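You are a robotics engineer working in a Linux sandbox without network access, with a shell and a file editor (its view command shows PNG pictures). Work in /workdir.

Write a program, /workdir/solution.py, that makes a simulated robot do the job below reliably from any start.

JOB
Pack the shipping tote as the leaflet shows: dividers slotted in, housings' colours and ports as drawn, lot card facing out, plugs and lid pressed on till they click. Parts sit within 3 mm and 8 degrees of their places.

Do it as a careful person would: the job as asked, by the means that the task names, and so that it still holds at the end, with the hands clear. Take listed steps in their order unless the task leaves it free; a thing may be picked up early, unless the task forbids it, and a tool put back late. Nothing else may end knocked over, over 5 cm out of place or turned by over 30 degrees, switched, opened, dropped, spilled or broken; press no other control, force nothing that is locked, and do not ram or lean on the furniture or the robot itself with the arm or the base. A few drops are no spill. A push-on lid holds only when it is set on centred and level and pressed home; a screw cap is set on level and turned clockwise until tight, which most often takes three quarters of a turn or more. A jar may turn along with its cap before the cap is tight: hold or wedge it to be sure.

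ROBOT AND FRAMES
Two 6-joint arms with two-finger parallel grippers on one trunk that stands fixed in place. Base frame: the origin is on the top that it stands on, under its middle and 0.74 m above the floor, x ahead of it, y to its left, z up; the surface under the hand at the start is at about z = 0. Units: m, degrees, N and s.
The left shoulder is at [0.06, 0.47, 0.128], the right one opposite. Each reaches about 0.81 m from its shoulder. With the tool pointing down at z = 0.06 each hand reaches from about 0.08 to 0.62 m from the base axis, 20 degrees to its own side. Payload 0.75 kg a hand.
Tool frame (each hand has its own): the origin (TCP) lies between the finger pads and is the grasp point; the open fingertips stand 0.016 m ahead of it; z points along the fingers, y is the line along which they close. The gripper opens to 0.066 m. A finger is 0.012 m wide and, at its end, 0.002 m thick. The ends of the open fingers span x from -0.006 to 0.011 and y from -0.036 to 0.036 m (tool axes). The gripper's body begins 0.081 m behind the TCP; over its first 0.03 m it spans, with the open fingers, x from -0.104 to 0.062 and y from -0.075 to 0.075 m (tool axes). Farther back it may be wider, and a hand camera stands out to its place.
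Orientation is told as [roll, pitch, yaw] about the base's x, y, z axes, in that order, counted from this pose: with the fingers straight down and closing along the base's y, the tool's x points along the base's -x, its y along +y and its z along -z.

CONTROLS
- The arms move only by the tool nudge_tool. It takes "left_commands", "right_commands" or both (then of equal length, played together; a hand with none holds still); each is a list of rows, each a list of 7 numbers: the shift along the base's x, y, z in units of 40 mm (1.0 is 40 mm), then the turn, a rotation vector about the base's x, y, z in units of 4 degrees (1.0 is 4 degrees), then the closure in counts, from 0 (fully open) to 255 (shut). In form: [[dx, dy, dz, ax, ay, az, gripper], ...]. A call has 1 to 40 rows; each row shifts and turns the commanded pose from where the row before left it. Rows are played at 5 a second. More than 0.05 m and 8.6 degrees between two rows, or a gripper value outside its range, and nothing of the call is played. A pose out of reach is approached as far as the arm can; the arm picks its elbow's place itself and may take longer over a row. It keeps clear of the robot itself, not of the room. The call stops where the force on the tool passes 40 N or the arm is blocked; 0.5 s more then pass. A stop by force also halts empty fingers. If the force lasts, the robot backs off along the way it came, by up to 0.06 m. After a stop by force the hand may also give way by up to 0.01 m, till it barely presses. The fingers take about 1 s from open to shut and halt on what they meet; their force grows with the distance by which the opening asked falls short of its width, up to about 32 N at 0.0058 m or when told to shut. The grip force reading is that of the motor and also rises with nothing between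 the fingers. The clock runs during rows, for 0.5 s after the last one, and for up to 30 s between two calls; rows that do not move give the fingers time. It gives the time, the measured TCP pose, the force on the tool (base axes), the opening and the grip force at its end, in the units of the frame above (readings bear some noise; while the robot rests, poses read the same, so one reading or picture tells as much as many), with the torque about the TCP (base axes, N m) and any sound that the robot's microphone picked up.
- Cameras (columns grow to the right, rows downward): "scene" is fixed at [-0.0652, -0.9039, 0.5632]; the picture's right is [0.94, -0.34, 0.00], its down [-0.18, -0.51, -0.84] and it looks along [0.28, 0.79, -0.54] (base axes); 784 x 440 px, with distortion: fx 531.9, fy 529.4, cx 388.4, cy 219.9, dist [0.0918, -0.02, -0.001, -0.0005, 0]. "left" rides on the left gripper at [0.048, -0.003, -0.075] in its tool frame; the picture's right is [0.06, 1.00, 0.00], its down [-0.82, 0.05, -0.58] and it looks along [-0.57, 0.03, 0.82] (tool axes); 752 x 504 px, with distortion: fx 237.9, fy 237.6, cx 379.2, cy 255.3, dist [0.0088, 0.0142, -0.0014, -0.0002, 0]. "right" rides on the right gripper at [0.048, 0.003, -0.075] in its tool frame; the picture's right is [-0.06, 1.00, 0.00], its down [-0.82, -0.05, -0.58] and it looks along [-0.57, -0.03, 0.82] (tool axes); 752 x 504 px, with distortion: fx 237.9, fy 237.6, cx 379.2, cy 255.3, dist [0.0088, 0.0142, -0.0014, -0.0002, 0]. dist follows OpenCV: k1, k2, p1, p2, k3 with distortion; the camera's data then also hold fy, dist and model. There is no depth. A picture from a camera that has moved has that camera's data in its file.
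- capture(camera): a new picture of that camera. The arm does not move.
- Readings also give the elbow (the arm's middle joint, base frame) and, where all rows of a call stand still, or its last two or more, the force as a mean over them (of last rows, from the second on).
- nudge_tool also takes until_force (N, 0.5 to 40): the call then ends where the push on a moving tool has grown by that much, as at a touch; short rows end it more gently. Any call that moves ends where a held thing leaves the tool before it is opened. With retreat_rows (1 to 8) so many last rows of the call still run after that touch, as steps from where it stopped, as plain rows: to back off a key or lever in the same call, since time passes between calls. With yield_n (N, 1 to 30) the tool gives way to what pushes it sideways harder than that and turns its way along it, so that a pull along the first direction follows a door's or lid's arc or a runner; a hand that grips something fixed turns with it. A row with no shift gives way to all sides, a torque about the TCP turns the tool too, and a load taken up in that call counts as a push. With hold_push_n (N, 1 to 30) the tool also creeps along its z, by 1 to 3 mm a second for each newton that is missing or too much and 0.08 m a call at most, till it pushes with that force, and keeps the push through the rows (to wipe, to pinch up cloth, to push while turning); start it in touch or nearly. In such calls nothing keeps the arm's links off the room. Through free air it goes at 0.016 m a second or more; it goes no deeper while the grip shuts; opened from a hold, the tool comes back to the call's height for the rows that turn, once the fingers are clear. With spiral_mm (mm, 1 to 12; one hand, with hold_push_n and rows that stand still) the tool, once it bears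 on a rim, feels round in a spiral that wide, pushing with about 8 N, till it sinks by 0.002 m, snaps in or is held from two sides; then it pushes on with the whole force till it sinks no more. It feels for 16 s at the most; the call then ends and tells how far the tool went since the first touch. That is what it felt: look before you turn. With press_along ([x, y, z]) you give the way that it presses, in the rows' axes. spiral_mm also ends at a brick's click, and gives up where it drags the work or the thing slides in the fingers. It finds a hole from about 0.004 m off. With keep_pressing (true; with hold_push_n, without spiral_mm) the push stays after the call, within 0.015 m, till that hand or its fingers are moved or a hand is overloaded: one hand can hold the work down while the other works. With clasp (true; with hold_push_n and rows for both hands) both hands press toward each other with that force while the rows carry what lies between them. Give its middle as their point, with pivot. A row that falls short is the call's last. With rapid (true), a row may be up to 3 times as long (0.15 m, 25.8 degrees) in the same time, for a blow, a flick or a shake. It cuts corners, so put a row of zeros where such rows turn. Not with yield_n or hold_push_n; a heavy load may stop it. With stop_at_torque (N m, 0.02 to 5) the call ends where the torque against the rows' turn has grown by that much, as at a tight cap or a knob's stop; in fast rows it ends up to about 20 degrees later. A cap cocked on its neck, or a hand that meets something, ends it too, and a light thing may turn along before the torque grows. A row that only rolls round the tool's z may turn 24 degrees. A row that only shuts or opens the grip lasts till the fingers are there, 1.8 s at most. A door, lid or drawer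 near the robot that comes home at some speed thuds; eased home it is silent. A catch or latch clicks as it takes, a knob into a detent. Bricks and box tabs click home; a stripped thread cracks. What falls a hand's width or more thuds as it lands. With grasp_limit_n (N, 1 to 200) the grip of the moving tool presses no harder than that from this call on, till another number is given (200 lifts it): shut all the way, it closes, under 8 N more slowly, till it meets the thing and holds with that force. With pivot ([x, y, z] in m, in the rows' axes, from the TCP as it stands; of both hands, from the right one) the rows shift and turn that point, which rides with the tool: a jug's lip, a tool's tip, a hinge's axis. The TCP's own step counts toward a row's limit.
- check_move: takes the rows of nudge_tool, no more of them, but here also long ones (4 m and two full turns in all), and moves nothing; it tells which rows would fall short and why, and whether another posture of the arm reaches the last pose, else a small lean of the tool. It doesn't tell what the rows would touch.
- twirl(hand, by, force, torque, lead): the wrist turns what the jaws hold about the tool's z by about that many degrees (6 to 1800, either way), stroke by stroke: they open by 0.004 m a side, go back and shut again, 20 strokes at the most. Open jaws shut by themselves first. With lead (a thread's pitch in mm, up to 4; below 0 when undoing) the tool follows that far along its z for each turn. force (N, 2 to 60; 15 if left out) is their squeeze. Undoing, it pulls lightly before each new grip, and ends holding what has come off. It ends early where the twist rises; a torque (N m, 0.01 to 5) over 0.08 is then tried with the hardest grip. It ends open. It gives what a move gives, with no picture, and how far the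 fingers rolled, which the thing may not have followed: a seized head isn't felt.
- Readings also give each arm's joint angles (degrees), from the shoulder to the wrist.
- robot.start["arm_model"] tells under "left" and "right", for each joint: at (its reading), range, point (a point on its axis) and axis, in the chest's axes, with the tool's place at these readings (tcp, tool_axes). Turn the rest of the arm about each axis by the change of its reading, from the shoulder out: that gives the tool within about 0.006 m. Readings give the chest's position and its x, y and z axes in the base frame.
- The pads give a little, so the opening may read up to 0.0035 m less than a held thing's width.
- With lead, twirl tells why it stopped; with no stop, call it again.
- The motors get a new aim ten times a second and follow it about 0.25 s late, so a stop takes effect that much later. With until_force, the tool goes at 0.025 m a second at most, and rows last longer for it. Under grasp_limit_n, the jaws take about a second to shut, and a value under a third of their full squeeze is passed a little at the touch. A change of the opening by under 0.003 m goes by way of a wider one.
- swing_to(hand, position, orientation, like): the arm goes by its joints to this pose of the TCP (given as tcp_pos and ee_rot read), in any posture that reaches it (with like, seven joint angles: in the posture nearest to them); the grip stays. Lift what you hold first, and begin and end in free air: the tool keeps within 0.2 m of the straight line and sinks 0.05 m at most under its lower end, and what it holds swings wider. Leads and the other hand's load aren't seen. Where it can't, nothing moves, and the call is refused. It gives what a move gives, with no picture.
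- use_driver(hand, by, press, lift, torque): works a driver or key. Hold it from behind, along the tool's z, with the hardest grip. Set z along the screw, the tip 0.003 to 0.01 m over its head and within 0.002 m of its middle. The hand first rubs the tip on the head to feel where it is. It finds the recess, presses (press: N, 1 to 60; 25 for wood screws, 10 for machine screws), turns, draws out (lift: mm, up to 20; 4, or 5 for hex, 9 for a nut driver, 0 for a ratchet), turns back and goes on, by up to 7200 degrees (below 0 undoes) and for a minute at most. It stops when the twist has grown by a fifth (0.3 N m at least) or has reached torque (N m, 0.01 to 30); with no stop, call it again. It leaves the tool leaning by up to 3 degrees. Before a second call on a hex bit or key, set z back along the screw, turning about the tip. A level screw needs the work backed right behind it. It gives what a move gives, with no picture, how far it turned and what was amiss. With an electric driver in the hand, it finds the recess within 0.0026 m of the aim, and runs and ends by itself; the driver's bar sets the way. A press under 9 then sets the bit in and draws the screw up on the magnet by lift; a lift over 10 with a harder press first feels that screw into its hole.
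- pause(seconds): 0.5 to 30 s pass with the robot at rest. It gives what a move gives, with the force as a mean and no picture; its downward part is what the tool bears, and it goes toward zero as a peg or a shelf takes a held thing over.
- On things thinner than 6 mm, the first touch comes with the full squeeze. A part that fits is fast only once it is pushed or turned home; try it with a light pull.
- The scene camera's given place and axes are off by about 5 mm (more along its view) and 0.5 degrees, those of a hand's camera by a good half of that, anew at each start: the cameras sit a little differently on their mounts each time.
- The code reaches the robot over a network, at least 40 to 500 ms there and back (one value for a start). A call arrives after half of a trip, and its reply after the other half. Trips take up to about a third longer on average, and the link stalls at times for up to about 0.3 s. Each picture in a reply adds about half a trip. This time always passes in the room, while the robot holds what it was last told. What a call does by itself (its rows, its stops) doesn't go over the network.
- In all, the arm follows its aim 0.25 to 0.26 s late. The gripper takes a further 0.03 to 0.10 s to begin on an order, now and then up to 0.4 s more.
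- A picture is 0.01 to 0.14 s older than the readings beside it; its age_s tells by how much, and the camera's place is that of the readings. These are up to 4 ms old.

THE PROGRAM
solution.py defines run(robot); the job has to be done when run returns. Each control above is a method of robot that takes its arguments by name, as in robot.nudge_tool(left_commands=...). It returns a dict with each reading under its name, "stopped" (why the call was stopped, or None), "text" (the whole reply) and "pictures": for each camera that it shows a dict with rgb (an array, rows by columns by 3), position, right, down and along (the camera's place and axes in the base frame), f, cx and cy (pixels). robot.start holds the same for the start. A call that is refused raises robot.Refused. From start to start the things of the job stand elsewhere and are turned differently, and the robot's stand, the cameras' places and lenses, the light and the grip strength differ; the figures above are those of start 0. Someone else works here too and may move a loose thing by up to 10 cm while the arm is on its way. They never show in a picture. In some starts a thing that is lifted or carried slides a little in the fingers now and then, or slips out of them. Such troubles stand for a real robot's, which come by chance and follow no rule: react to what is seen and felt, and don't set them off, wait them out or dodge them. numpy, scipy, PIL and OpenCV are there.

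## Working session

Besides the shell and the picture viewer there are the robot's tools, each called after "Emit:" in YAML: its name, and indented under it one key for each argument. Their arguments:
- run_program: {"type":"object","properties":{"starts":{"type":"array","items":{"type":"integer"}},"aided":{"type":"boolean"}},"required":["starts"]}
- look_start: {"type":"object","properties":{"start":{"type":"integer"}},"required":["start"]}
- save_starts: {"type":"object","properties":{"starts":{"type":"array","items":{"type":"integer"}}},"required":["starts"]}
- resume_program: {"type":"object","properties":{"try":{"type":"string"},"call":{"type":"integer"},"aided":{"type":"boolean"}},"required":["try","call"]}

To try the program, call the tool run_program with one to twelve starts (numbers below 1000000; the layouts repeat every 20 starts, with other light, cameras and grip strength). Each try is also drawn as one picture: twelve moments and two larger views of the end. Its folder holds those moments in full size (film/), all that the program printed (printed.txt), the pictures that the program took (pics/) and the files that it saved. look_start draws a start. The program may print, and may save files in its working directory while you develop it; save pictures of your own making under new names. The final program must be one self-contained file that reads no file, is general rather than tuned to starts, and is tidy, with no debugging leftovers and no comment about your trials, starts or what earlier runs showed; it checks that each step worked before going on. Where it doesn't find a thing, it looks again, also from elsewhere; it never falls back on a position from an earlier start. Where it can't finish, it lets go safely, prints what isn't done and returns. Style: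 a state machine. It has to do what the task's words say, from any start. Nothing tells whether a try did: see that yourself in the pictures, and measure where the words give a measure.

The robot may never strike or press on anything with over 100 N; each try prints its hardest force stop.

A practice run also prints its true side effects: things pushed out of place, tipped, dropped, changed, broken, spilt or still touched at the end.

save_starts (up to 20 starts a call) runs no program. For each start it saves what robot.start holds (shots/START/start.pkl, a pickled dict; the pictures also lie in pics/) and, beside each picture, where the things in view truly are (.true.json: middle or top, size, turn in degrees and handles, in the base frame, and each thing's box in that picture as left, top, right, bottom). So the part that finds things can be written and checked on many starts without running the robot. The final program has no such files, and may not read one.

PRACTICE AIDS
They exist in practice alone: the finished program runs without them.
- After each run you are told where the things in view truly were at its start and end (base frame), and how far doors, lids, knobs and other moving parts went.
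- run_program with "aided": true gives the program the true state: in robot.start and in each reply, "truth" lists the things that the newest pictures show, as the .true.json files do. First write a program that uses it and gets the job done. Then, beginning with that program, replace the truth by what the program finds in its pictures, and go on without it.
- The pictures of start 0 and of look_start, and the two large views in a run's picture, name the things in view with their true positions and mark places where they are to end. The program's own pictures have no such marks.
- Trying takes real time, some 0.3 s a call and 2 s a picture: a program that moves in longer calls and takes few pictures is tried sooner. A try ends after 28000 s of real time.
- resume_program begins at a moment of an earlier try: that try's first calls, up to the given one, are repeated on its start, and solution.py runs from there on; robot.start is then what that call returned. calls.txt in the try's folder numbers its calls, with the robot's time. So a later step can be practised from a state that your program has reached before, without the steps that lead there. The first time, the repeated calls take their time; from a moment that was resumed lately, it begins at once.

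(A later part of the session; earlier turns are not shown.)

```bash
cd /workdir && wc -l src/*.py && cat src/10_geometry.py src/20_shapes.py src/30_vision.py
```

```text
   154 src/10_geometry.py
   351 src/20_shapes.py
   310 src/30_vision.py
    85 src/40_calibration.py
   269 src/50_arm.py
   258 src/60_recognition.py
   185 src/70_scene.py
   366 src/80_planner.py
   172 src/85_surveyor.py
   413 src/88_handler.py
   248 src/90_packer.py
  2811 total
"""Packs the shipping tote as its leaflet shows.

The arms' readings are off by millimetres and degrees, so every part is measured
with the hand cameras by fitting a model of its edges, and the arms calibrate
themselves on the tote. A state machine (Packer) then takes the leaflet's steps
in their order: find the part, pick it, line it up, set it in, check it.
Lengths are in metres and angles in radians; poses are 4 x 4 matrices.
"""
from copy import copy
from dataclasses import dataclass, replace
from enum import Enum, auto
from itertools import chain, islice, product

import cv2
import numpy as np
from scipy.ndimage import map_coordinates
from scipy.spatial.transform import Rotation

MM = 0.001
DEG = np.pi / 180


# ------------------------------------------------------------------ geometry

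def frame(rotation=np.eye(3), origin=(0, 0, 0)):
    pose = np.eye(4)
    pose[:3, :3], pose[:3, 3] = rotation, origin
    return pose


def shift(x=0.0, y=0.0, z=0.0):
    return frame(origin=(x, y, z))


def turn_x(angle):
    c, s = np.cos(angle), np.sin(angle)
    return frame([[1, 0, 0], [0, c, -s], [0, s, c]])


def turn_y(angle):
    c, s = np.cos(angle), np.sin(angle)
    return frame([[c, 0, s], [0, 1, 0], [-s, 0, c]])


def turn_z(angle):
    c, s = np.cos(angle), np.sin(angle)
    return frame([[c, -s, 0], [s, c, 0], [0, 0, 1]])


def inverse(pose):
    return frame(pose[:3, :3].T, -pose[:3, :3].T @ pose[:3, 3])


def apply(pose, points):
    return np.asarray(points) @ pose[:3, :3].T + pose[:3, 3]


def motion(steps):
    """The pose(s) for six-vector(s) of a shift and a rotation vector."""
    steps = np.array(steps, float)
    poses = np.zeros(steps.shape[:-1] + (4, 4))
    poses[..., :3, :3] = Rotation.from_rotvec(steps[..., 3:]).as_matrix()
    poses[..., :3, 3], poses[..., 3, 3] = steps[..., :3], 1
    return poses


def as_step(pose):
    return np.r_[pose[:3, 3], Rotation.from_matrix(pose[:3, :3]).as_rotvec()]


def difference(goal, pose):
    """The shift and the turn, in base axes, that take pose to goal."""
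    return as_step(frame(goal[:3, :3] @ pose[:3, :3].T, goal[:3, 3] - pose[:3, 3]))


def adjoint(pose):
    """Tells a small motion given in the pose's own axes in its parent's axes."""
    rotation = pose[:3, :3]
    lever = np.cross(pose[:3, 3], rotation.T).T
    return np.block([[rotation, lever], [np.zeros((3, 3)), rotation]])


def spread(mm, degrees):
    """A pose's covariance from its standard deviations."""
    return np.diag(np.r_[np.ones(3) * mm * MM, np.ones(3) * degrees * DEG] ** 2)


def length(vectors):
    return np.linalg.norm(vectors, axis=-1)


def unit(vectors):
    return vectors / np.maximum(length(vectors), 1e-12)[..., None]


def heading(pose):
    return np.arctan2(pose[1, 0], pose[0, 0])


def standing(x, y, yaw=0.0, z=0.0):
    return shift(x, y, z) @ turn_z(yaw)


def raised(pose, height):
    return shift(z=height) @ pose


def turned_about(pose, point, rotation_vector):
    return shift(*point) @ motion(np.r_[0, 0, 0, rotation_vector]) @ shift(*-point) @ pose


# ---------------------------------------------------------------- kinematics

UPPER_ARM, FOREARM, HAND, ELBOW_OFFSET = 0.30585, 0.3, 0.1997, 11.227 * DEG
DOWNWARD = turn_y(np.pi)


def links(shoulder, q):
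    """The frames after each of the six joints, and that of the tool."""
    waist = shift(*shoulder) @ turn_z(q[0])
    upper = waist @ turn_y(q[1] + ELBOW_OFFSET)
    elbow = upper @ shift(z=UPPER_ARM) @ turn_y(q[2] - ELBOW_OFFSET)
    roll = elbow @ shift(z=FOREARM) @ turn_z(q[3])
    pitch = roll @ turn_y(q[4])
    flange = pitch @ turn_z(q[5])
    return waist, upper, elbow, roll, pitch, flange, flange @ shift(z=HAND)


def forward(shoulder, q):
    return links(shoulder, q)[-1]


def jacobian(shoulder, q, point=(0, 0, 0)):
    """How a point of the tool moves and turns, in base axes, with each joint."""
    frames = links(shoulder, q)
    axes = np.array([f[:3, k] for f, k in zip(frames, (2, 1, 1, 2, 1, 2))])
    levers = apply(frames[-1], point) - np.array([f[:3, 3] for f in frames[:6]])
    return np.vstack([np.cross(axes, levers).T, axes.T])


def backward(shoulder, pose):
    """Joint angles for a tool pose; the arm is straight if it is out of reach."""
    wrist = pose[:3, 3] - HAND * pose[:3, 2] - shoulder
    cosine = (wrist @ wrist - UPPER_ARM ** 2 - FOREARM ** 2) / (2 * UPPER_ARM * FOREARM)
    bend = np.arccos(np.clip(cosine, -1, 1))
    waist = np.arctan2(wrist[1], wrist[0])
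    lean = (np.arctan2(length(wrist[:2]), wrist[2])
            - np.arctan2(FOREARM * np.sin(bend), UPPER_ARM + FOREARM * np.cos(bend)))
    rest = (turn_z(waist) @ turn_y(lean + bend))[:3, :3].T @ pose[:3, :3]
    return np.array([waist, lean - ELBOW_OFFSET, bend + ELBOW_OFFSET,
                     np.arctan2(rest[1, 2], rest[0, 2]), np.arccos(np.clip(rest[2, 2], -1, 1)),
                     np.arctan2(rest[2, 1], -rest[2, 0])])


# -------------------------------------------------------------------- shapes

TABLE, NEUTRAL, WHITE, RED, ORANGE, PURPLE, YELLOW, BLUE, WOOD, DARK, GREEN, ANY = (
    1 << bit for bit in range(12))

# One point of an edge: where it is, the way the edge runs, the normals and depths of
# the faces that meet there, the colours on its inner side and those that must not be
# on its outer side, and whether the inner side is lighter (1) or darker (-1).
EDGE = np.dtype([("at", float, 3), ("run", float, 3), ("face", float, (2, 3)),
                 ("depth", float, 2), ("inner", int), ("not_outer", int),
                 ("lighter", float), ("painted", bool)])
UP = np.array([0.0, 0.0, 1.0])


def edge_points(at, run, face, side, depth, inner, not_outer, lighter, painted):
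    points = np.zeros(len(at), EDGE)
    points["at"], points["run"], points["depth"] = at, run, depth
    points["face"][:, 0], points["face"][:, 1] = face, side
    points["inner"], points["not_outer"] = inner, not_outer
    points["lighter"], points["painted"] = lighter, painted
    return points


def line(start, end, face, side, depth=(1, 1), inner=ANY, not_outer=0, lighter=0,
         painted=False):
    start, end = np.array(start, float), np.array(end, float)
    count = max(int(length(end - start) / MM), 3)
    at = np.linspace(start, end, count)[1:-1]
    return edge_points(at, unit(end - start), face, side, depth, inner, not_outer, lighter,
                       painted)


def compass(count):
    angles = np.linspace(0, 2 * np.pi, count, endpoint=False)
    return np.c_[np.cos(angles), np.sin(angles), 0 * angles]


def circle(x, z, radius, face=UP, inner=ANY, not_outer=0, lighter=0, painted=False):
    """A level circle, given in millimetres."""
    out = compass(int(14 * radius))
    return edge_points(((x, 0, z) + radius * out) * MM, np.cross(UP, out), face, out, (1, 1),
                       inner, not_outer, lighter, painted)


class Block:
    """A box along the axes, given by its ranges in millimetres."""

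    def __init__(self, x, y, z):
        self.low, self.high = np.sort(np.array([x, y, z], float)).T * MM
        self.middle, self.half = (self.low + self.high) / 2, (self.high - self.low) / 2
        self.corners = np.array(list(product(*zip(self.low, self.high))))

    def borders(self):
        """Each of the twelve edges as its two ends and its two faces' normals."""
        axes = np.eye(3)
        for (i, j), a, b in product(((2, 0), (2, 1), (0, 1)), (1, -1), (1, -1)):
            face, side = a * axes[i], b * axes[j]
            middle = self.middle + (face + side) * self.half
            reach = np.cross(face, side) * self.half
            yield middle - reach, middle + reach, face, side

    def edges(self, colour, outlined=True):
        return np.concatenate([
            line(start, end, face, side, (2 * abs(side) @ self.half, 2 * abs(face) @ self.half),
                 colour, colour * outlined, lighter=face[2] > 0)
            for start, end, face, side in self.borders()])

    def mouth(self):
        """The upper edges of a dark hollow of this size."""
        return np.concatenate([line(start, end, face, side, lighter=-1, painted=True)
                               for start, end, face, side in self.borders() if face[2] > 0])

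    def skeleton(self, spacing=0.015):
        """Points along its edges."""
        return np.vstack([np.linspace(start, end, int(length(end - start) / spacing) + 2)
                          for start, end, _, _ in self.borders()])

    def distance(self, points):
        beyond = abs(points - self.middle) - self.half
        return length(np.maximum(beyond, 0)) + np.minimum(beyond.max(-1), 0)

    def crossing(self, points, way, margin):
        """After what shares of a way the rays from points enter and leave it."""
        way = np.where(abs(way) < 1e-9, 1e-9, way)
        a, b = (self.low - margin - points) / way, (self.high + margin - points) / way
        return np.minimum(a, b).max(-1), np.maximum(a, b).min(-1)

    def hides(self, points, eye, margin):
        """Whether it stands between each point and the eye."""
        enter, leave = self.crossing(points, eye - points, margin)
        return (enter < leave) & (enter > 0) & (enter < 1) | (self.distance(points) < -0.6 * MM)


class Drum(Block):
    """An upright cylinder about the origin, given in millimetres."""

    def __init__(self, radius, z):
        super().__init__((-radius, radius), (-radius, radius), z)
        self.radius = radius * MM
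        self.corners = np.vstack([(radius * compass(12) + height * UP) * MM for height in z])

    def flanks(self, colour):
        """Lines along its side, two of which make its outline."""
        out = compass(48)
        return np.concatenate([
            line(self.radius * out[k] + self.low * UP, self.radius * out[k] + self.high * UP,
                 out[k - 1], out[k + 1], inner=colour, not_outer=colour)
            for k in range(0, 48, 2)])

    def distance(self, points):
        return np.maximum(length(points[..., :2]) - self.radius, super().distance(points))

    def crossing(self, points, way, margin):
        enter, leave = super().crossing(points, way, margin)
        speed = np.maximum(length(way[..., :2]), 1e-9)
        nearest = -(points * way)[..., :2].sum(-1) / speed ** 2
        gap = length((points + nearest[..., None] * way)[..., :2])
        half = np.sqrt(np.maximum((self.radius + margin / 2) ** 2 - gap ** 2, 0)) / speed
        return np.maximum(enter, nearest - half), np.minimum(leave, nearest + half)


@dataclass
class Grip:
    """Fingers close along this frame's y and reach so deep past its origin."""
    frame: np.ndarray
    width: float
    depth: float
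    cost: float = 0.0


@dataclass
class Mark:
    """A face that is known by a dark spot, or one of a colour, beside a light one."""
    normal: np.ndarray
    dark: np.ndarray
    light: np.ndarray
    colour: int = None


@dataclass(eq=False)
class Shape:
    """A kind of thing. Its origin is the middle of its underside.

    It looks and fits the same in `twins` headings. Rests are the turns in which it
    may lie on the table, upright first. It is righted by quarter turns about its `axle`.
    Nips are slight grips that only serve to get it out of a tight spot.
    """
    name: str
    colour: int
    body: Block
    edges: np.ndarray
    solids: list
    grips: tuple = ()
    twins: int = 1
    rests: tuple = (np.eye(4),)
    mark: Mark = None
    axle: tuple = None
    nips: tuple = ()

    def alike(self, pose):
        return [pose @ turn_z(2 * np.pi * k / self.twins) for k in range(self.twins)]

    def resting(self, place, turn):
        """Its pose when it lies, so turned, with its middle over a place."""
        corners = apply(turn, np.vstack([solid.corners for solid in self.solids]))
        return place @ shift(*-apply(turn, self.body.middle)[:2], -corners[:, 2].min()) @ turn


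@dataclass(eq=False)
class Thing:
    """A shape at a pose; it is unsure while it is not known which way its mark faces."""
    shape: Shape
    pose: np.ndarray
    unsure: bool = False

    @property
    def middle(self):
        return apply(self.pose, self.shape.body.middle)

    @property
    def corners(self):
        return apply(self.pose, np.vstack([solid.corners for solid in self.shape.solids]))

    @property
    def solids(self):
        return [(self.pose, solid) for solid in self.shape.solids]

    @property
    def upright(self):
        return self.pose[2, 2] > 0.9

    @property
    def on_edge(self):
        return bool(self.shape.colour & WHITE) and self.upright

    @property
    def flat(self):
        return np.ptp(self.corners[:, 2]) < 6 * MM

    @property
    def levelled(self):
        """Its pose, but for the slight lean of a plate that stands on edge or lies flat."""
        across = self.pose[:3, 1]
        if self.on_edge:
            top = apply(self.pose, (self.shape.body.high[2] - 6 * MM) * UP)
            return turned_about(self.pose, top, np.cross(across, across * (1, 1, 0)))
        return turned_about(self.pose, self.middle, np.cross(across, across * UP) * self.flat)

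    def distance(self, point):
        return self.shape.body.distance(apply(inverse(self.pose), point))

    def within(self, pose):
        """The same thing, told in the frame in which its own frame has this pose."""
        return Thing(self.shape, pose @ self.pose)


def patch(x, y, z):
    """A grid of points over ranges given in millimetres."""
    return np.array(list(product(*(np.unique(np.linspace(*r, 5)) for r in (x, y, z))))) * MM


def plate(name, size, mark, tops, sides, depth=7, colour=WHITE, twins=2):
    """It is held at some places of its top edge, the first by choice, or across its height."""
    long, thick, high = size
    body = Block((-long / 2, long / 2), (-thick / 2, thick / 2), (0, high))
    grips = [Grip(shift(x * MM, 0, (high - 6) * MM), thick * MM, depth * MM, 2 * (abs(x) > tops[0]))
             for x in tops]
    grips += [Grip(shift(x * MM, 0, high / 2 * MM) @ turn_x(90 * DEG), high * MM,
                   (thick / 2 - 1) * MM, abs(x) / 40) for side in sides for x in (side, -side)]
    return Shape(name, colour, body, body.edges(colour), [body], grips, twins,
                 (np.eye(4), turn_x(90 * DEG)), mark)


def notches(places, z):
    dark = np.vstack([patch((x - 1, x + 1), (-1.5, -1.5), z) for x in places])
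    return Mark(np.array([0, -1.0, 0]), dark, dark * (1, 1, -1) + 0.032 * UP)


def housing(name, colour):
    body = Block((-30, 30), (-14, 14), (0, 22))
    port = circle(PORT[0] / MM, 22, 4.4, lighter=-1, painted=True)
    grips = [Grip(standing(0, 0, 90 * DEG, 11 * MM), 60 * MM, 2 * MM, 2)]
    for x in (0, -18, 18):
        at = shift(x * MM, 0, 11 * MM)
< truncated lines 412-566 >
...og(rgb[..., 2] / rgb[..., 1])
        table = (abs(red + 0.15) < 0.1) & (abs(blue + 0.22) < 0.11) & (rgb[..., 1] > 70)
        if table.mean() > 0.03:
            self.table_colour = np.median(rgb[table][::7], axis=0)
        red -= np.log(self.table_colour[0] / self.table_colour[1]) + 0.15
        blue -= np.log(self.table_colour[2] / self.table_colour[1]) + 0.22
        light = rgb.max(axis=2) / self.table_colour[1]
        lit = light > 0.22
        table = (red + blue < -0.24) & (abs(red + 0.15) < 0.15) & (blue < -0.1) & lit
        neutral = ((abs(red) < 0.19) & (abs(blue + 0.04) < 0.21) | ~lit) & ~table
        tests = {
            TABLE: table,
            NEUTRAL: neutral,
            WHITE: neutral & (red - blue > 0.06) & (light > 0.5),
            RED: (red > 0.4) & (blue < 0.02) & (blue > -0.2 - 0.3 * red) & lit,
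            ORANGE: (red > 0.41) & (blue < -0.6) & (blue < -0.2 - 0.5 * red) & lit,
            PURPLE: (red > 0.0) & (blue > 0.2) & lit,
            YELLOW: (abs(red - 0.25) < 0.16) & (blue < -0.62) & lit,
            BLUE: (red < np.where(light > 0.8, -0.02, -0.17)) & (blue > 0.2) & lit,
            WOOD: (abs(red - 0.25) < 0.2) & (abs(blue + 0.4) < 0.22) & lit,
            DARK: light < 0.55,
            GREEN: (red < -0.35) & (blue < 0) & lit,
        }
        classes = np.full(light.shape, ANY, np.uint16)
        for bit, test in tests.items():
            classes[test] |= bit
        return classes

    @property
    def eye(self):
        return self.pose[:3, 3]

    def project(self, points):
        """Pixels of points in the base frame; far outside if they are out of sight."""
        seen = (points - self.eye) @ self.pose[:3, :3]
        flat = seen[..., :2] / np.maximum(seen[..., 2:], 0.002)
        x, y = np.clip(flat[..., 0], -2, 2), np.clip(flat[..., 1], -2, 2)
        k1, k2, p1, p2, k3 = self.distortion
        r = np.minimum(x * x + y * y, 4)
        skew = np.stack([2 * p1 * x * y + p2 * (r + 2 * x * x),
                         p1 * (r + 2 * y * y) + 2 * p2 * x * y], axis=-1)
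        radial = 1 + r * (k1 + r * (k2 + r * k3))
        return (flat * radial[..., None] + skew) * self.focal + self.centre

    def rays(self, pixels):
        flat = (np.array(pixels, float).reshape(-1, 1, 2) - self.centre) / self.focal
        flat = cv2.undistortPoints(flat, np.eye(3), self.distortion).reshape(-1, 2)
        return unit(np.c_[flat, np.ones(len(flat))]) @ self.pose[:3, :3].T

    def locate(self, pixels, height):
        """Where the rays through pixels come down to a height."""
        rays = self.rays(pixels)
        return self.eye + rays * ((height - self.eye[2]) / np.minimum(rays[:, 2], -1e-3))[:, None]

    def cover(self, points, margin=4):
        """Marks the convex hull of points in the base frame as hidden."""
        ahead = (points - self.eye) @ self.pose[:3, 2] - 0.02
        if ahead.max() > 0:
            cuts = [a + (b - a) * front / (front - back) for (a, front), (b, back)
                    in product(zip(points, ahead), repeat=2) if front > 0 >= back]
            points = np.vstack([points[ahead > 0], *cuts])
            hull = cv2.convexHull(np.clip(self.project(points), -9000, 9000).astype(np.int32))
            cv2.fillConvexPoly(self.free, hull, 0)
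            cv2.polylines(self.free, [hull], True, 0, 2 * margin)

    def without(self, colour):
        """The same view, with the broad patches of a colour marked as hidden."""
        cores = cv2.erode((self.classes & colour > 0).astype(np.uint8), np.ones((21, 21), np.uint8))
        view = copy(self)
        view.free = self.free & ~cv2.dilate(cores, np.ones((27, 27), np.uint8))
        return view

    def _at(self, image, pixels):
        index = np.clip(np.rint(pixels), 0, self.size - 1).astype(int)
        return image[index[..., 1], index[..., 0]]

    def shows(self, pixels, border=4):
        inside = ((pixels > border) & (pixels < self.size - 1 - border)).all(-1)
        return inside & (self._at(self.free, pixels) > 0)

    def share(self, points, colour):
        """The share of the points in sight that have a colour; 0 if few are in sight."""
        pixels = self.project(points)
        shown = self.shows(pixels)
        if shown.mean() < 0.25:
            return 0.0
        return float((self._at(self.classes, pixels[shown]) & colour > 0).mean())

    def contrast(self, mark, pose):
        """How plainly a mark shows, from -1 to 1; None if it would not be in sight."""
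        pixels = self.project(apply(pose, np.stack([mark.dark, mark.light])))
        shown = self.shows(pixels)
        if (unit(apply(inverse(pose), self.eye) - mark.dark[0]) @ mark.normal < 0.25
                or shown.mean(1).min() < 0.5):
            return None
        if mark.colour:
            return np.subtract(*(self._at(self.classes, pixels) & mark.colour > 0).mean(1))
        dark, light = (self._at(self.blue, pixels) * shown).sum(1) / shown.sum(1)
        return (light - dark) / (light + dark + 10)

    def blobs(self, colour, least, opened=1, closed=1):
        """The pixels of each patch of a colour, with threads and gaps of so many pixels gone."""
        mask = (self.classes & colour > 0).astype(np.uint8) & self.free
        for kind, size in ((cv2.MORPH_CLOSE, closed), (cv2.MORPH_OPEN, opened)):
            mask = cv2.morphologyEx(mask, kind, np.ones((size, size), np.uint8))
        count, labels, stats, _ = cv2.connectedComponentsWithStats(mask)
        for label in range(1, count):
            left, top, width, height, area = stats[label]
            if area >= least:
                inside = labels[top:top + height, left:left + width] == label
                yield np.argwhere(inside)[:, ::-1] + (left, top)

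    def patch_near(self, colour, spot, radius):
        """The boldest patch of a colour near a spot, with the pieces that a cover cuts off it."""
        def boldness(pixels):
            return (self._at(self.image, pixels)[:, 0] ** 3).sum()

        def joined(one, other):
            between = np.linspace(one.mean(0), other.mean(0), 40)
            return one is other or (self._at(self.classes, between) & colour > 0).mean() > 0.8

        pieces = sorted(self.blobs(colour, 40, opened=3, closed=3), key=boldness, reverse=True)
        for main in pieces:
            if length(self.locate(main[::5], 0.025)[:, :2] - spot[:2]).min() < radius:
                return np.vstack([piece for piece in pieces if joined(main, piece)
                                  and boldness(piece) > 0.1 * boldness(main)])
        return None

    def footprint(self, pixels, height):
        """The pose, length and width of the rectangle round a patch that lies at a height."""
        outline = cv2.convexHull(pixels.astype(np.int32))[:, 0]
        return rectangle(self.locate(outline, height))

    def overlap(self, pixels, points):
        """How well, from 0 to 1, the hull of a patch and that of points cover each other."""
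        square = np.array(list(product((-2, 2), repeat=2)))
        a, b = (cv2.convexHull((p[:, None] + square).reshape(-1, 2).astype(np.float32))
                for p in (pixels, np.clip(self.project(points), -9000, 9000)))
        both = max(cv2.intersectConvexConvex(a, b)[0], 0)
        return both / (cv2.contourArea(a) + cv2.contourArea(b) - both)

    def search(self, block, colour, pose, covariance, rim=0.006, rounds=7):
        """The pose near a guess at which a block's outline best encloses a colour."""
        votes = np.where(self.classes & colour > 0, 1.0, -1.0) * self.free
        sums = np.pad(np.cumsum(votes, axis=1), ((1, 1), (1, 0)))
        random = np.random.default_rng(0)
        root = np.linalg.cholesky(covariance + 1e-12 * np.eye(6))
        draws = random.normal(size=(500, 6))
        for _ in range(rounds):
            poses = pose @ motion(draws @ root.T)
            inside = self._enclosed(sums, block, 0, poses)
            score = 1.7 * inside - 0.7 * self._enclosed(sums, block, rim, poses)
            score -= 0.002 * abs(score).max() * (draws ** 2).sum(1)
            best = draws[np.argsort(-score)[:20]]
            scatter = np.linalg.cholesky(np.cov(best.T) + 1e-5 * np.eye(6))
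            parents = best[random.integers(8, size=150)]
            draws = np.vstack([best[:4], parents + random.normal(size=(150, 6)) @ scatter.T * 0.8])
        return pose @ motion(root @ best[0])

    def _enclosed(self, sums, block, grown, poses):
        """Sums the votes within a block's outline for many poses, along that outline."""
        start, end, face, side = (np.array(part) for part in zip(*block.borders()))
        start, end = (p + grown * np.sign(p - block.middle) * (1, 1, 0) for p in (start, end))
        rotations, origins = poses[:, :3, :3], poses[:, :3, 3]
        toward = np.einsum("kji,kj->ki", rotations, self.eye - origins)[:, None] - start
        sense = 1.0 * ((toward * side).sum(-1) > 0) - ((toward * face).sum(-1) > 0)
        which, border = np.nonzero(sense)
        points = np.linspace(start, end, 13, axis=1)[border] @ rotations[which].transpose(0, 2, 1)
        pixels = self.project(points + origins[which, None])
        rows = np.clip(pixels[..., 1], 0, self.size[1] - 1)
        middle = (pixels[:, 1:] + pixels[:, :-1]) / 2 + (0.5, 1)
        index = np.rint(np.clip(middle, 0, self.size + (0, 1))).astype(int)
        parts = (sums[index[..., 1], index[..., 0]] * np.diff(rows)).sum(1)
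        return np.bincount(which, parts * sense[which, border], len(poses))

    def _visible(self, edges, pose, screens):
        """The edge points in sight, about 5 pixels apart, and the way out at each."""
        toward = apply(inverse(pose), self.eye) - edges["at"]
        distance = length(toward)
        keep = np.arange(len(edges)) % np.clip(np.rint(distance / 0.05), 1, 4) == 0
        edges, toward, distance = edges[keep], toward[keep], distance[keep]
        facing = np.einsum("nfi,ni->nf", edges["face"], toward) / distance[:, None]
        breadth = facing * edges["depth"] * self.focal[0] / distance[:, None]
        plain, away = breadth > 1.8, (facing < 0) | (breadth < 0.3) & (edges["depth"] > 0)
        outline = plain.any(1) & away.any(1) & ~edges["painted"]
        crease = plain.all(1) & (edges["lighter"] != 0) & ~edges["painted"]
        face, side = edges["face"][:, 0], edges["face"][:, 1]
        outward = side + face * (1.0 * outline - crease)[:, None]
        edges["not_outer"][crease] = 0
        edges["lighter"][outline & (edges["not_outer"] > 0)] = 0
        points = apply(pose, edges["at"])
        keep = outline | crease | edges["painted"] & (facing[:, 0] > 0.2)
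        keep &= self.shows(self.project(points))
        for place, block in screens:
            into = inverse(pose if place is None else place)
            keep[keep] = ~block.hides(apply(into, points[keep]), apply(into, self.eye), 1.2 * MM)
        return edges[keep], outward[keep]

    def _match(self, edges, pixels, normals, reach):
        """How far along its normal each edge point is seen, and whether it is seen."""
        pace = 0.5 if reach.max() < 8 else 1.0
        steps = np.arange(-np.ceil(reach.max()) - 3, np.ceil(reach.max()) + 3.1, pace)
        grid = pixels[:, None] + steps[:, None] * normals[:, None]
        along = normals[:, None, ::-1] * (1.3, -1.3)
        colours = sum(cv2.remap(self.image, (grid + k * along).astype(np.float32), None,
                                cv2.INTER_CUBIC, borderMode=cv2.BORDER_REPLICATE)
                      for k in (-1, 0, 1)) / 3
        slope = np.gradient(colours, pace, axis=1)
        lighter = edges["lighter"][:, None]
        strength = np.where(lighter == 0, length(slope), -lighter * slope[..., 0])
        classes, gap = self._at(self.classes, grid), int(2 / pace)
        inner = np.roll(classes & edges["inner"][:, None] > 0, gap // 2, axis=1)
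        inner |= np.roll(inner, gap // 2, axis=1) | np.roll(inner, gap, axis=1)
        outer = np.roll(classes & edges["not_outer"][:, None] == 0, -gap, axis=1)
        before, after = np.roll(strength, 1, axis=1), np.roll(strength, -1, axis=1)
        peaks = (strength >= before) & (strength > after) & (strength > 2.2) & inner
        peaks &= (abs(steps) <= reach[:, None]) & self.shows(grid, 2)
        score = (peaks * strength / (abs(strength) + 8) * (0.3 + outer)
                 * np.exp(-(steps / reach[:, None]) ** 2))
        at = np.arange(len(edges)), score.argmax(1)
        bulge = np.minimum(before[at] - 2 * strength[at] + after[at], -1e-6)
        between = np.clip(0.5 * (before[at] - after[at]) / bulge, -1, 1)
        return steps[at[1]] + pace * between, score[at] > 0

    def fit(self, edges, guess, covariance, screens=(), start=None, reach=12.0):
        """The pose at which edges lie on those of the picture, given a guess's covariance.

        Screens are (pose, block) pairs that may hide edges; those with no pose
        belong to the thing itself. Reach is how far to seek, in pixels.
        """
        pose = guess if start is None else start
        prior = np.linalg.inv(covariance)
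        limits = [reach * share for share in (1, 0.7, 0.45, 0.3) if reach * share > 3]
        for limit in limits + [3, 2.2]:
            seen, outward = self._visible(edges, pose, screens)
            if len(seen) < 5:
                return Fit(pose, covariance)
            at = seen["at"]
            pixels = self.project(apply(pose, at))
            rates = np.stack([self.project(apply(pose, at + 1e-5 * axis)) - pixels
                              for axis in np.eye(3)], axis=-1) / 1e-5
            normals = unit(np.einsum("nij,nj->ni", rates, seen["run"]))[:, ::-1] * (1, -1)
            normals *= np.sign(np.einsum("ni,nij,nj->n", normals, rates, outward))[:, None]
            pull = np.einsum("ni,nij->nj", normals, rates)
            slopes = np.c_[pull, np.cross(at, pull)]
            doubt = np.sqrt(((slopes @ covariance) * slopes).sum(1))
            grain = np.maximum(length(pull) * self.SHAPE_DOUBT, 1)
            gaps, found = self._match(seen, pixels, normals,
                                      np.minimum(2.2 * grain + 3 * doubt, limit * grain))
            gaps, slopes = gaps / grain, slopes / grain[:, None]
            drawn, step = as_step(inverse(guess) @ pose), np.zeros(6)
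            trust = 1 / (0.3 ** 2 * (1.5 + found.sum() / 40))
            for scale in np.linspace(limit / 2, limit / 4.5, 6):
                weights = trust * found / (1 + ((gaps - slopes @ step) / scale) ** 2) ** 2
                information = prior + slopes.T @ (weights[:, None] * slopes)
                step = np.linalg.solve(information, slopes.T @ (weights * gaps) - prior @ drawn)
            pose = pose @ motion(step)
        agree = found & (abs(gaps - slopes @ step) < 1.1)
        says = unit(pull) ** 2
        weakest = ((agree @ says + 5) / (says.sum(0) + 5)).min()
        return Fit(pose, np.linalg.inv(information), agree.mean(), int(agree.sum()), weakest)
```

```bash
cd /workdir && cat src/60_recognition.py src/70_scene.py
```

```text
# --------------------------------------------------------------- recognition

WOOD_HEIGHT, SLOT_FLOOR, PLUG_STEM = 0.015, 0.005, 0.006

# A mark is not there below the first of these contrasts, and surely there above the second.
FAINT, PLAIN = 0.08, 0.13


def on_table(pose, mm, degrees, height=1.5, lean=0.3):
    """The covariance, in a thing's own axes, for a thing that may slide on the table."""
    into = adjoint(frame(pose[:3, :3].T))
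    return into @ spread((mm, mm, height), (lean, lean, degrees)) @ into.T


def in_workspace(point):
    return -0.06 < point[0] < 0.72 and abs(point[1]) < 0.68


def match(view, thing, covariance, screens=(), search=True):
    """Fits a thing near its supposed pose, first by its outline if that is asked for."""
    shape = thing.shape
    start = view.search(shape.body, shape.colour, thing.pose, covariance) if search else None
    screens = [(None, solid) for solid in shape.solids] + list(screens)
    return view.fit(shape.edges, thing.pose, covariance, screens, start, reach=8)


def best_match(view, thing, covariance, screens):
    """The fit from the supposed pose or, if that is poor, a better one by the outline."""
    fit = match(view, thing, covariance, screens, search=False)
    if fit.good(0.85):
        return fit
    return max(fit, match(view, thing, covariance, screens), key=lambda f: f.share + f.weakest)


def resting_match(view, thing, covariance, screens):
    """The best fit of a thing at rest; a plate in a slot may lean either way."""
    fits = [best_match(view, thing, covariance, screens)]
    if thing.on_edge and not fits[0].good(0.9):
        for lean in np.array([0, -8, 8]) * DEG - thing.pose[2, 1]:
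            for pivot in (thing.pose[:3, 3], thing.middle):
                pose = turned_about(thing.pose, pivot, lean * thing.pose[:3, 0])
                fits.append(match(view, Thing(thing.shape, pose), covariance, screens, False))
    return max(fits, key=lambda fit: (fit.good(), fit.share + fit.weakest + 0.1 * (fit is fits[0])))


def contrast(view, thing):
    """How plainly a thing shows its mark; None if that cannot be told from here."""
    shape = thing.shape
    if shape.mark is None or shape.twins > 1 and abs(thing.pose[2, 2]) > 0.9:
        return None
    contrasts = [view.contrast(shape.mark, pose) for pose in shape.alike(thing.pose)]
    return max((c for c in contrasts if c is not None), default=None)


def faced(views, thing):
    """A box turned so that its mark is where the pictures show it, and nowhere else."""
    if thing.shape.mark is None:
        return thing
    middle = thing.shape.body.middle
    options = [Thing(thing.shape, thing.pose @ shift(*middle) @ turn @ shift(*-middle))
               for turn in (np.eye(4), turn_x(np.pi), turn_z(np.pi), turn_y(np.pi))]
    options = options[:4 // thing.shape.twins]
    seen = [[c for view in views if (c := contrast(view, option)) is not None]
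            for option in options]
    scores = [sum(c - 0.1 for c in some) + option.upright * 1e-3
              for some, option in zip(seen, options)]
    best, plainest = options[np.argmax(scores)], max(chain(*seen), default=0.1)
    unclear = not best.upright if best.shape.twins > 1 else plainest > FAINT
    best.unsure = unclear and plainest < PLAIN
    return best


def guesses(view, pixels, shape, wood):
    """The ways in which a thing of this shape could lie under a patch."""
    for turn in shape.rests:
        lying = Thing(shape, shape.resting(np.eye(4), turn))
        place, _, _ = view.footprint(pixels, lying.middle[2] + 2 * MM)
        if lying.upright and any(block.distance(apply(inverse(pose), place[:3, 3])) <= 0
                                 for pose, block in wood):
            foot = (SLOT_FLOOR if shape.colour & WHITE
                    else WOOD_HEIGHT - PLUG_STEM * (shape is PLUG))
            place = raised(view.footprint(pixels, lying.middle[2] + foot + 2 * MM)[0], foot)
        if shape is PLUG:
            headings = [0] if abs(turn[2, 2]) > 0.9 else [0, np.pi]
        else:
            headings = [0, np.pi / 2] if shape.colour & (PURPLE | ORANGE) else [0]
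        for yaw in headings:
            yield lying.within(place @ turn_z(yaw))


def recognise(view, pixels, shapes, wood):
    """The thing that best explains a patch, if any does."""
    rough = [(view.overlap(pixels, guess.corners), guess)
             for shape in shapes for guess in guesses(view, pixels, shape, wood)]
    least = max(0.3, 0.7 * max(overlap for overlap, _ in rough))
    best, best_score = None, 1.1
    for guess in (guess for overlap, guess in rough if overlap > least):
        size = guess.shape.body.half[0] / MM
        fit = match(view, guess, on_table(guess.pose, 2 + size / 25, min(200 / size, 8)), wood)
        thing = faced([view], Thing(guess.shape, fit.pose))
        score = view.overlap(pixels, thing.corners) + 0.7 * fit.share + 0.08 * thing.upright
        score += 0.3 * (contrast(view, thing) or 0)
        if score > best_score:
            best, best_score = thing, score
    if best is not None and not best.upright and length(best.middle - view.eye) > 0.29:
        best.unsure = True
    return best


def whole(view, pixels):
    """Whether a patch lies clear of the picture's border and of what covers it."""
    outline = cv2.convexHull(pixels.astype(np.int32))
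    return bool(view.shows(outline + np.array(list(product((-2, 2), repeat=2))), 1).all())


def parts_in(view, shapes, wood):
    """Each patch of these shapes' colours: the shapes, its place and the thing, if it is one."""
    plates = [shape for shape in shapes if shape.colour & WHITE]
    groups = [([s], s.colour) for s in shapes if s not in plates] + [(plates, WHITE | GREEN)]
    for group, colour in groups:
        for pixels in view.blobs(colour, 25, closed=3) if group else ():
            middle = view.locate(pixels.mean(0), 0.015)[0]
            if in_workspace(middle):
                plain = length(middle - view.eye) < 0.5 and (LID in group or whole(view, pixels))
                yield group, middle, recognise(view, pixels, group, wood) if plain else None


class Silhouette:
    """A patch that a thing has to cover, and not to stick out of where it is in sight."""

    def __init__(self, view, pixels, colour, solids):
        self.view = view
        stretch = np.linalg.cholesky(np.linalg.inv(np.cov(pixels.T) + np.eye(2)))
        self.ways = np.vstack([unit(compass(16)[:, :2] @ stretch.T), compass(12)[:, :2]]).T
        bleed = 1.4 if colour == RED else 0.5
        self.extent = (pixels @ self.ways).max(0) - bleed
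        self.beyond = cv2.distanceTransform(view.free & (view.classes & colour == 0),
                                            cv2.DIST_L2, 5)
        grid = np.moveaxis(np.mgrid[:view.size[1]:3, :view.size[0]:3][::-1], 0, -1)
        rays = view.rays(grid).reshape(*grid.shape[:2], 3)
        self.free = np.ones(grid.shape[:2])
        for into, solid in solids:
            enter, leave = solid.crossing(apply(into, view.eye), rays @ into[:3, :3].T, 0)
            self.free = np.where((0 < enter) & (enter < leave), np.minimum(self.free, enter),
                                 self.free)

    def misses(self, points):
        """By how many pixels each set of points falls short of the patch, or sticks out."""
        pixels = self.view.project(points)
        index = np.moveaxis(pixels, -1, 0)[::-1]
        free = map_coordinates(self.free, index / 3, order=0)
        shown = length(points - self.view.eye) < free + 0.003
        return np.hstack([np.maximum(self.extent - (pixels @ self.ways).max(1), 0),
                          0.7 * shown * map_coordinates(self.beyond, index, order=1)])


def descended(misses, poses, scale, rounds):
    """Poses moved so that their misses are least, the best first, and what they miss by."""
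    def softened(some):
        miss = misses(some.reshape(-1, 4, 4)).reshape(*some.shape[:2], -1)
        return miss / (1 + abs(miss) / 3) ** 0.5

    for _ in range(rounds):
        miss = softened(poses[:, None] @ motion(np.eye(7, 6) * scale))
        slopes = miss[:, :6] - miss[:, 6:]
        steps = [-np.linalg.solve(slopes @ slopes.transpose(0, 2, 1) + damping * np.eye(6),
                                  slopes @ miss[:, 6, :, None])[..., 0] * stride
                 for damping, stride in ((1e-3, 2), (1e-3, 1), (0.1, 1), (3, 1), (1, 0))]
        tried = np.stack([poses @ motion(step * scale) for step in steps], axis=1)
        costs = (softened(tried) ** 2).mean(-1)
        poses = tried[np.arange(len(poses)), costs.argmin(1)]
    return poses[np.argsort(costs.min(1))], np.sqrt(costs.min())


def posed(shape, sightings, solids):
    """The thing, lying anyhow, that makes these patches in these views; None if none does."""
    ways = [(view.eye, view.rays(pixels.mean(0))[0]) for view, pixels in sightings]
    across = [(eye, np.eye(3) - np.outer(way, way)) for eye, way in ways]
    middle = np.linalg.solve(sum(a for _, a in across) + np.diag(UP),
                             sum(a @ eye for eye, a in across) + 0.02 * UP)
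    outlines = [Silhouette(*sighting, shape.colour, nearby(solids, middle, 0.2))
                for sighting in sightings]
    near = nearby(solids, middle, length(shape.body.half) + 0.02)
    skins = [solid.corners if isinstance(solid, Drum) else solid.skeleton(0.02)
             for solid in shape.solids]
    cores = [solid for solid in shape.solids for _ in range(8)]
    skin = np.vstack(skins + [solid.middle for solid in cores]) - shape.body.middle
    needed = np.r_[[-0.7 * MM] * sum(map(len, skins)), [solid.half.min() for solid in cores]]
    levels = [0] + [apply(inverse(into), solid.corners)[:, 2].max() for into, solid in near]

    def misses(poses):
        """It is to match the patches, keep out of other things, and rather lie level on one."""
        points = skin @ poses[:, :3, :3].transpose(0, 2, 1) + poses[:, None, :3, 3]
        room = np.min([points[..., 2]] + [solid.distance(apply(into, points))
                                          for into, solid in near], axis=0)
        afloat = abs(points[..., 2].min(1)[:, None] - levels).min(1, keepdims=True)
        askew = poses[:, 2, :3] * np.roll(poses[:, 2, :3], 1, axis=1)
        return np.hstack([outline.misses(points) for outline in outlines]
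                         + [np.maximum(needed - room, 0) / MM, 3 * afloat / MM, 20 * askew])

    levers = np.sqrt(shape.body.half @ shape.body.half - shape.body.half ** 2)
    scale = 0.4 * MM / np.r_[1, 1, 1, levers]
    turns = Rotation.random(60, np.random.default_rng(0)).as_rotvec()
    poses, _ = descended(misses, shift(*middle) @ motion(np.c_[0 * turns, turns]), scale, 12)
    poses, miss = descended(misses, poses[:15], scale, 20)
    thing = Thing(shape, poses[0] @ shift(*-shape.body.middle))
    confirmed = any(match(view, thing, spread(1.5, 3), search=False).good(0.8, 25)
                    for view, _ in sightings)
    rests = thing.corners[:, 2].min() < 0.07
    return thing if rests and miss < (1.5 if confirmed else 0.9) else None


def wood_in(view):
    """The wooden rack and board, as far as a picture shows them."""
    patches = list(view.blobs(WOOD, 60, opened=5))
    if not patches:
        return
    cell, corner = 0.004, np.array([-0.2, -0.8])
    cells = (view.locate(np.vstack(patches)[::2], WOOD_HEIGHT * 0.8)[:, :2] - corner) / cell
    ground = np.zeros((400, 400), np.uint8)
    ground[tuple(np.clip(np.rint(cells), 0, 399).astype(int).T)] = 1
    ground = cv2.morphologyEx(ground, cv2.MORPH_CLOSE, np.ones((9, 9), np.uint8))
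    count, labels = cv2.connectedComponents(ground)
    for label in range(1, count):
        pose, long, wide = rectangle(np.argwhere(labels == label) * cell + corner)
        if 0.04 < wide and long < 0.2 and in_workspace(pose[:3, 3]):
            x, y = long / 2 / MM, wide / 2 / MM
            yield Thing(obstacle("wood", Block((-x, x), (-y, y), (0, WOOD_HEIGHT / MM))), pose)


def wood_has_moved(before, after):
    """Whether much of the wood in a picture is where an earlier one showed bare table."""
    return any(before.share(after.locate(pixels[::9], WOOD_HEIGHT), TABLE) > 0.25
               for pixels in after.blobs(WOOD, 5000, opened=5, closed=15))


def totes_in(view):
    """The places of grey patches that are about as large as the tote."""
    for pixels in view.blobs(NEUTRAL, 2500, opened=13, closed=3):
        pose, long, wide = view.footprint(pixels, 0.04)
        if 0.14 < long < 0.36 and 0.09 < wide < 0.26 and in_workspace(pose[:3, 3]):
            yield from (pose, pose @ turn_z(np.pi / 2))


def holder_side(view, pose):
    """The tote's pose, turned so that its card holder is on the yellow; None if unclear."""
    top = patch((-33, 33), (-85, -71), (20, 20))
    poses = [pose, pose @ turn_z(np.pi)]
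    shares = [view.share(apply(turned, top), YELLOW) for turned in poses]
    return poses[np.argmax(shares)] if max(shares) > 0.15 + min(shares) else None


def leaflet_in(view, guess, doubt):
    covariance = doubt + on_table(guess, 70, 5, 3, 0.5)
    start = view.search(LEAFLET.body, WHITE, guess, covariance, rim=0.02, rounds=9)
    fit = view.fit(LEAFLET.edges, guess, covariance, start=start)
    return Thing(LEAFLET, fit.pose) if fit.good(0.6, 60) else None

# --------------------------------------------------------------------- scene

def robot_solids():
    """The arms' feet and the camera pole between them."""
    solids = [(np.eye(4), Drum(52, (0, 100))), (np.eye(4), Block((-200, 15), (-25, 25), (0, 500)))]
    for x, y, _ in SHOULDERS.values():
        solids += [(shift(x, y), Drum(105, (0, 20))), (shift(x, y), Drum(72, (0, 165)))]
    return solids


def nearby(solids, point, radius):
    return [(inverse(pose), solid) for pose, solid in solids
            if solid.distance(apply(inverse(pose), point)) < radius]


def clearance(points, near):
    return min((solid.distance(apply(into, points)).min() for into, solid in near), default=1.0)


class Scene:
    """What is known of the table: loose parts, fixtures, the tote and what is in it."""

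    def __init__(self, robot):
        self.robot = robot
        self.calibration = Calibration(SHOULDERS)
        self.arms = [Arm(robot, name, self.calibration) for name in SHOULDERS]
        self.table_colours = {}
        self.loose, self.wood, self.leads = [], [], []
        self.filled, self.lost_at = {}, {}
        self.leaflet = None

    @property
    def tote(self):
        return self.calibration.tote

    @property
    def packed(self):
        return list(self.filled.values())

    def in_tote(self, thing, margin=0.02):
        return Thing(TOTE, self.tote).distance(thing.middle) < margin

    def other(self, arm):
        return self.arms[arm is self.arms[0]]

    def wood_solids(self):
        return [solid for thing in self.wood for solid in thing.solids]

    def tote_solids(self, but=None):
        if self.tote is None:
            return []
        things = [Thing(TOTE, np.eye(4))] + [thing for thing in self.packed if thing is not but]
        return [solid for thing in things for solid in thing.within(self.tote).solids]

    def obstacles(self, but=None):
        things = self.wood + self.loose
        if self.tote is not None:
            things += [Thing(guide, self.tote) for guide in GUIDES]
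        if self.leaflet:
            things += [self.leaflet, Thing(WALL, shift(self.leaflet.pose[0, 3]))]
        return ROBOT_SOLIDS + self.tote_solids(but) + [
            solid for thing in things if thing is not but for solid in thing.solids]

    def capture(self, arm):
        picture = self.robot.capture(camera=arm.name)["pictures"][arm.name]
        self.calibration.arm_moved(arm.name, arm.q)
        view = View(picture, arm.tool @ arm.mount, self.table_colours.get(arm.name))
        self.table_colours[arm.name] = view.table_colour
        return view

    def calibrate_camera(self, arm):
        """Finds where a camera sits on its hand from how the open fingers look."""
        view = self.capture(arm)
        view.pose = np.eye(4)
        into = adjoint(arm.given_mount)
        fit = view.fit(finger_edges(arm.opening), inverse(arm.given_mount),
                       into @ spread(2.5, 0.2) @ into.T, reach=25)
        if fit.good(0.8):
            arm.mount = inverse(fit.pose)
        return fit.good(0.8)

    def look(self, arm):
        view = self.capture(arm)
        for hull in finger_hulls(arm.opening + 4 * MM * bool(arm.held)):
            view.cover(apply(arm.tool, hull))
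        return view

    def screens(self, arm, loads=True):
        """What the hands put between an arm's camera and the table."""
        held = [hand.held.within(hand.tool) for hand in self.arms if hand.held and loads]
        return self.other(arm).solids + [solid for thing in held for solid in thing.solids]

    def track_tote(self, arm, view, mm=0.1, degrees=0.05, least=0.7):
        """Fits the tote, which may have moved so much, and learns from it if it fits."""
        slopes, doubt = self.calibration.tote_doubt(arm.name, arm.q)
        moved = spread((mm, mm, 0), (0, 0, degrees))
        doubt = doubt + moved
        screens = [(None, solid) for solid in TOTE.solids] + self.screens(arm)
        screens += [solid for thing in self.packed if thing.shape in (CARD, LID)
                    for solid in thing.within(self.tote).solids]
        starts, bare = [None], view.without(BLUE)
        if np.trace(doubt[:3, :3]) > (6 * MM) ** 2:
            filled = NEUTRAL | (PURPLE | ORANGE | RED | WOOD) * bool(self.packed)
            starts = [bare.search(TOTE.body, filled, self.tote, doubt, rim)
                      for rim in (0.008, 0.02)] + starts
        fit = max((bare.fit(TOTE.edges, self.tote, doubt, screens, start) for start in starts),
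                  key=lambda fit: fit.share * min(fit.count, 100))
        if not fit.good(least, 40):
            return False
        self.calibration.learn(slopes, moved, doubt, fit)
        view.pose = arm.tool @ arm.mount
        return True

    def follow_tote(self, arm, view):
        """Tracks the tote, allowing for ever larger moves, and lastly for faint edges."""
        allowances = ((0.1, 0.05, 0.75), (6, 3, 0.8), (40, 12, 0.88), (0.1, 0.05, 0.58))
        return any(self.track_tote(arm, view, *allowance) for allowance in allowances)

    def find_tote(self, arm, view):
        """Seeks the tote anywhere in a picture."""
        for guess in totes_in(view):
            doubt = self.calibration.doubt(arm.name, arm.q, guess) + on_table(guess, 20, 12, 0, 0)
            fit = match(view, Thing(TOTE, guess), doubt, self.screens(arm))
            pose = holder_side(view, fit.pose) if fit.good(0.5, 60) else None
            if pose is not None:
                self.calibration.tote = standing(*pose[:2, 3], heading(pose))
                if self.track_tote(arm, view, 15, 4, 0.8):
                    return True
        return False

    def cover_fixtures(self, view):
        for pose, solid in ROBOT_SOLIDS + self.leaflet.solids:
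            view.cover(apply(pose, solid.corners))

    def notice(self, view, shapes=PARTS):
        """Takes in the loose parts that a picture shows, and forgets those that are gone."""
        self.cover_fixtures(view)
        view.cover(apply(self.tote, TOTE.body.corners), 1)
        for thing in list(self.loose):
            inside = (thing.corners + thing.middle) / 2
            if (view.shows(view.project(thing.corners)).all()
                    and view.share(inside, thing.shape.colour) == 0):
                self.forget(thing)
        for group, middle, thing in parts_in(view, shapes, self.wood_solids()):
            if thing is None:
                self.leads.append((group, middle))
            else:
                self.remember(thing)

    def notice_wood(self, view):
        self.cover_fixtures(view)
        for wood in wood_in(view):
            same = [old for old in self.wood if length(old.middle - wood.middle) < 0.09]
            best = max(same + [wood], key=lambda thing: np.prod(thing.shape.body.half))
            self.wood = [old for old in self.wood if old not in same] + [best]

    def unexplained(self, view, colour):
        """The same view, with the known things of a colour marked as hidden."""
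        view = copy(view)
        view.free = view.free.copy()
        self.cover_fixtures(view)
        for thing in self.loose + [thing.within(self.tote) for thing in self.packed]:
            if thing.shape.colour & colour:
                view.cover(thing.corners, 2)
        return view

    def remember(self, thing):
        same = [old for old in self.loose if length((old.middle - thing.middle)[:2]) < 0.012
                or old.shape is thing.shape and old.distance(thing.middle) < 5 * MM]
        if not (thing.unsure and any(old.shape is thing.shape for old in same)):
            self.loose = [old for old in self.loose if old not in same] + [thing]

    def forget(self, thing):
        self.loose = [old for old in self.loose if old is not thing]

    def lose(self, thing):
        """Forgets a thing, but for the spot where it last was."""
        self.forget(thing)
        self.lost_at[thing.shape] = thing.middle
        self.leads.append(([thing.shape], thing.middle))


ROBOT_SOLIDS = robot_solids()
```

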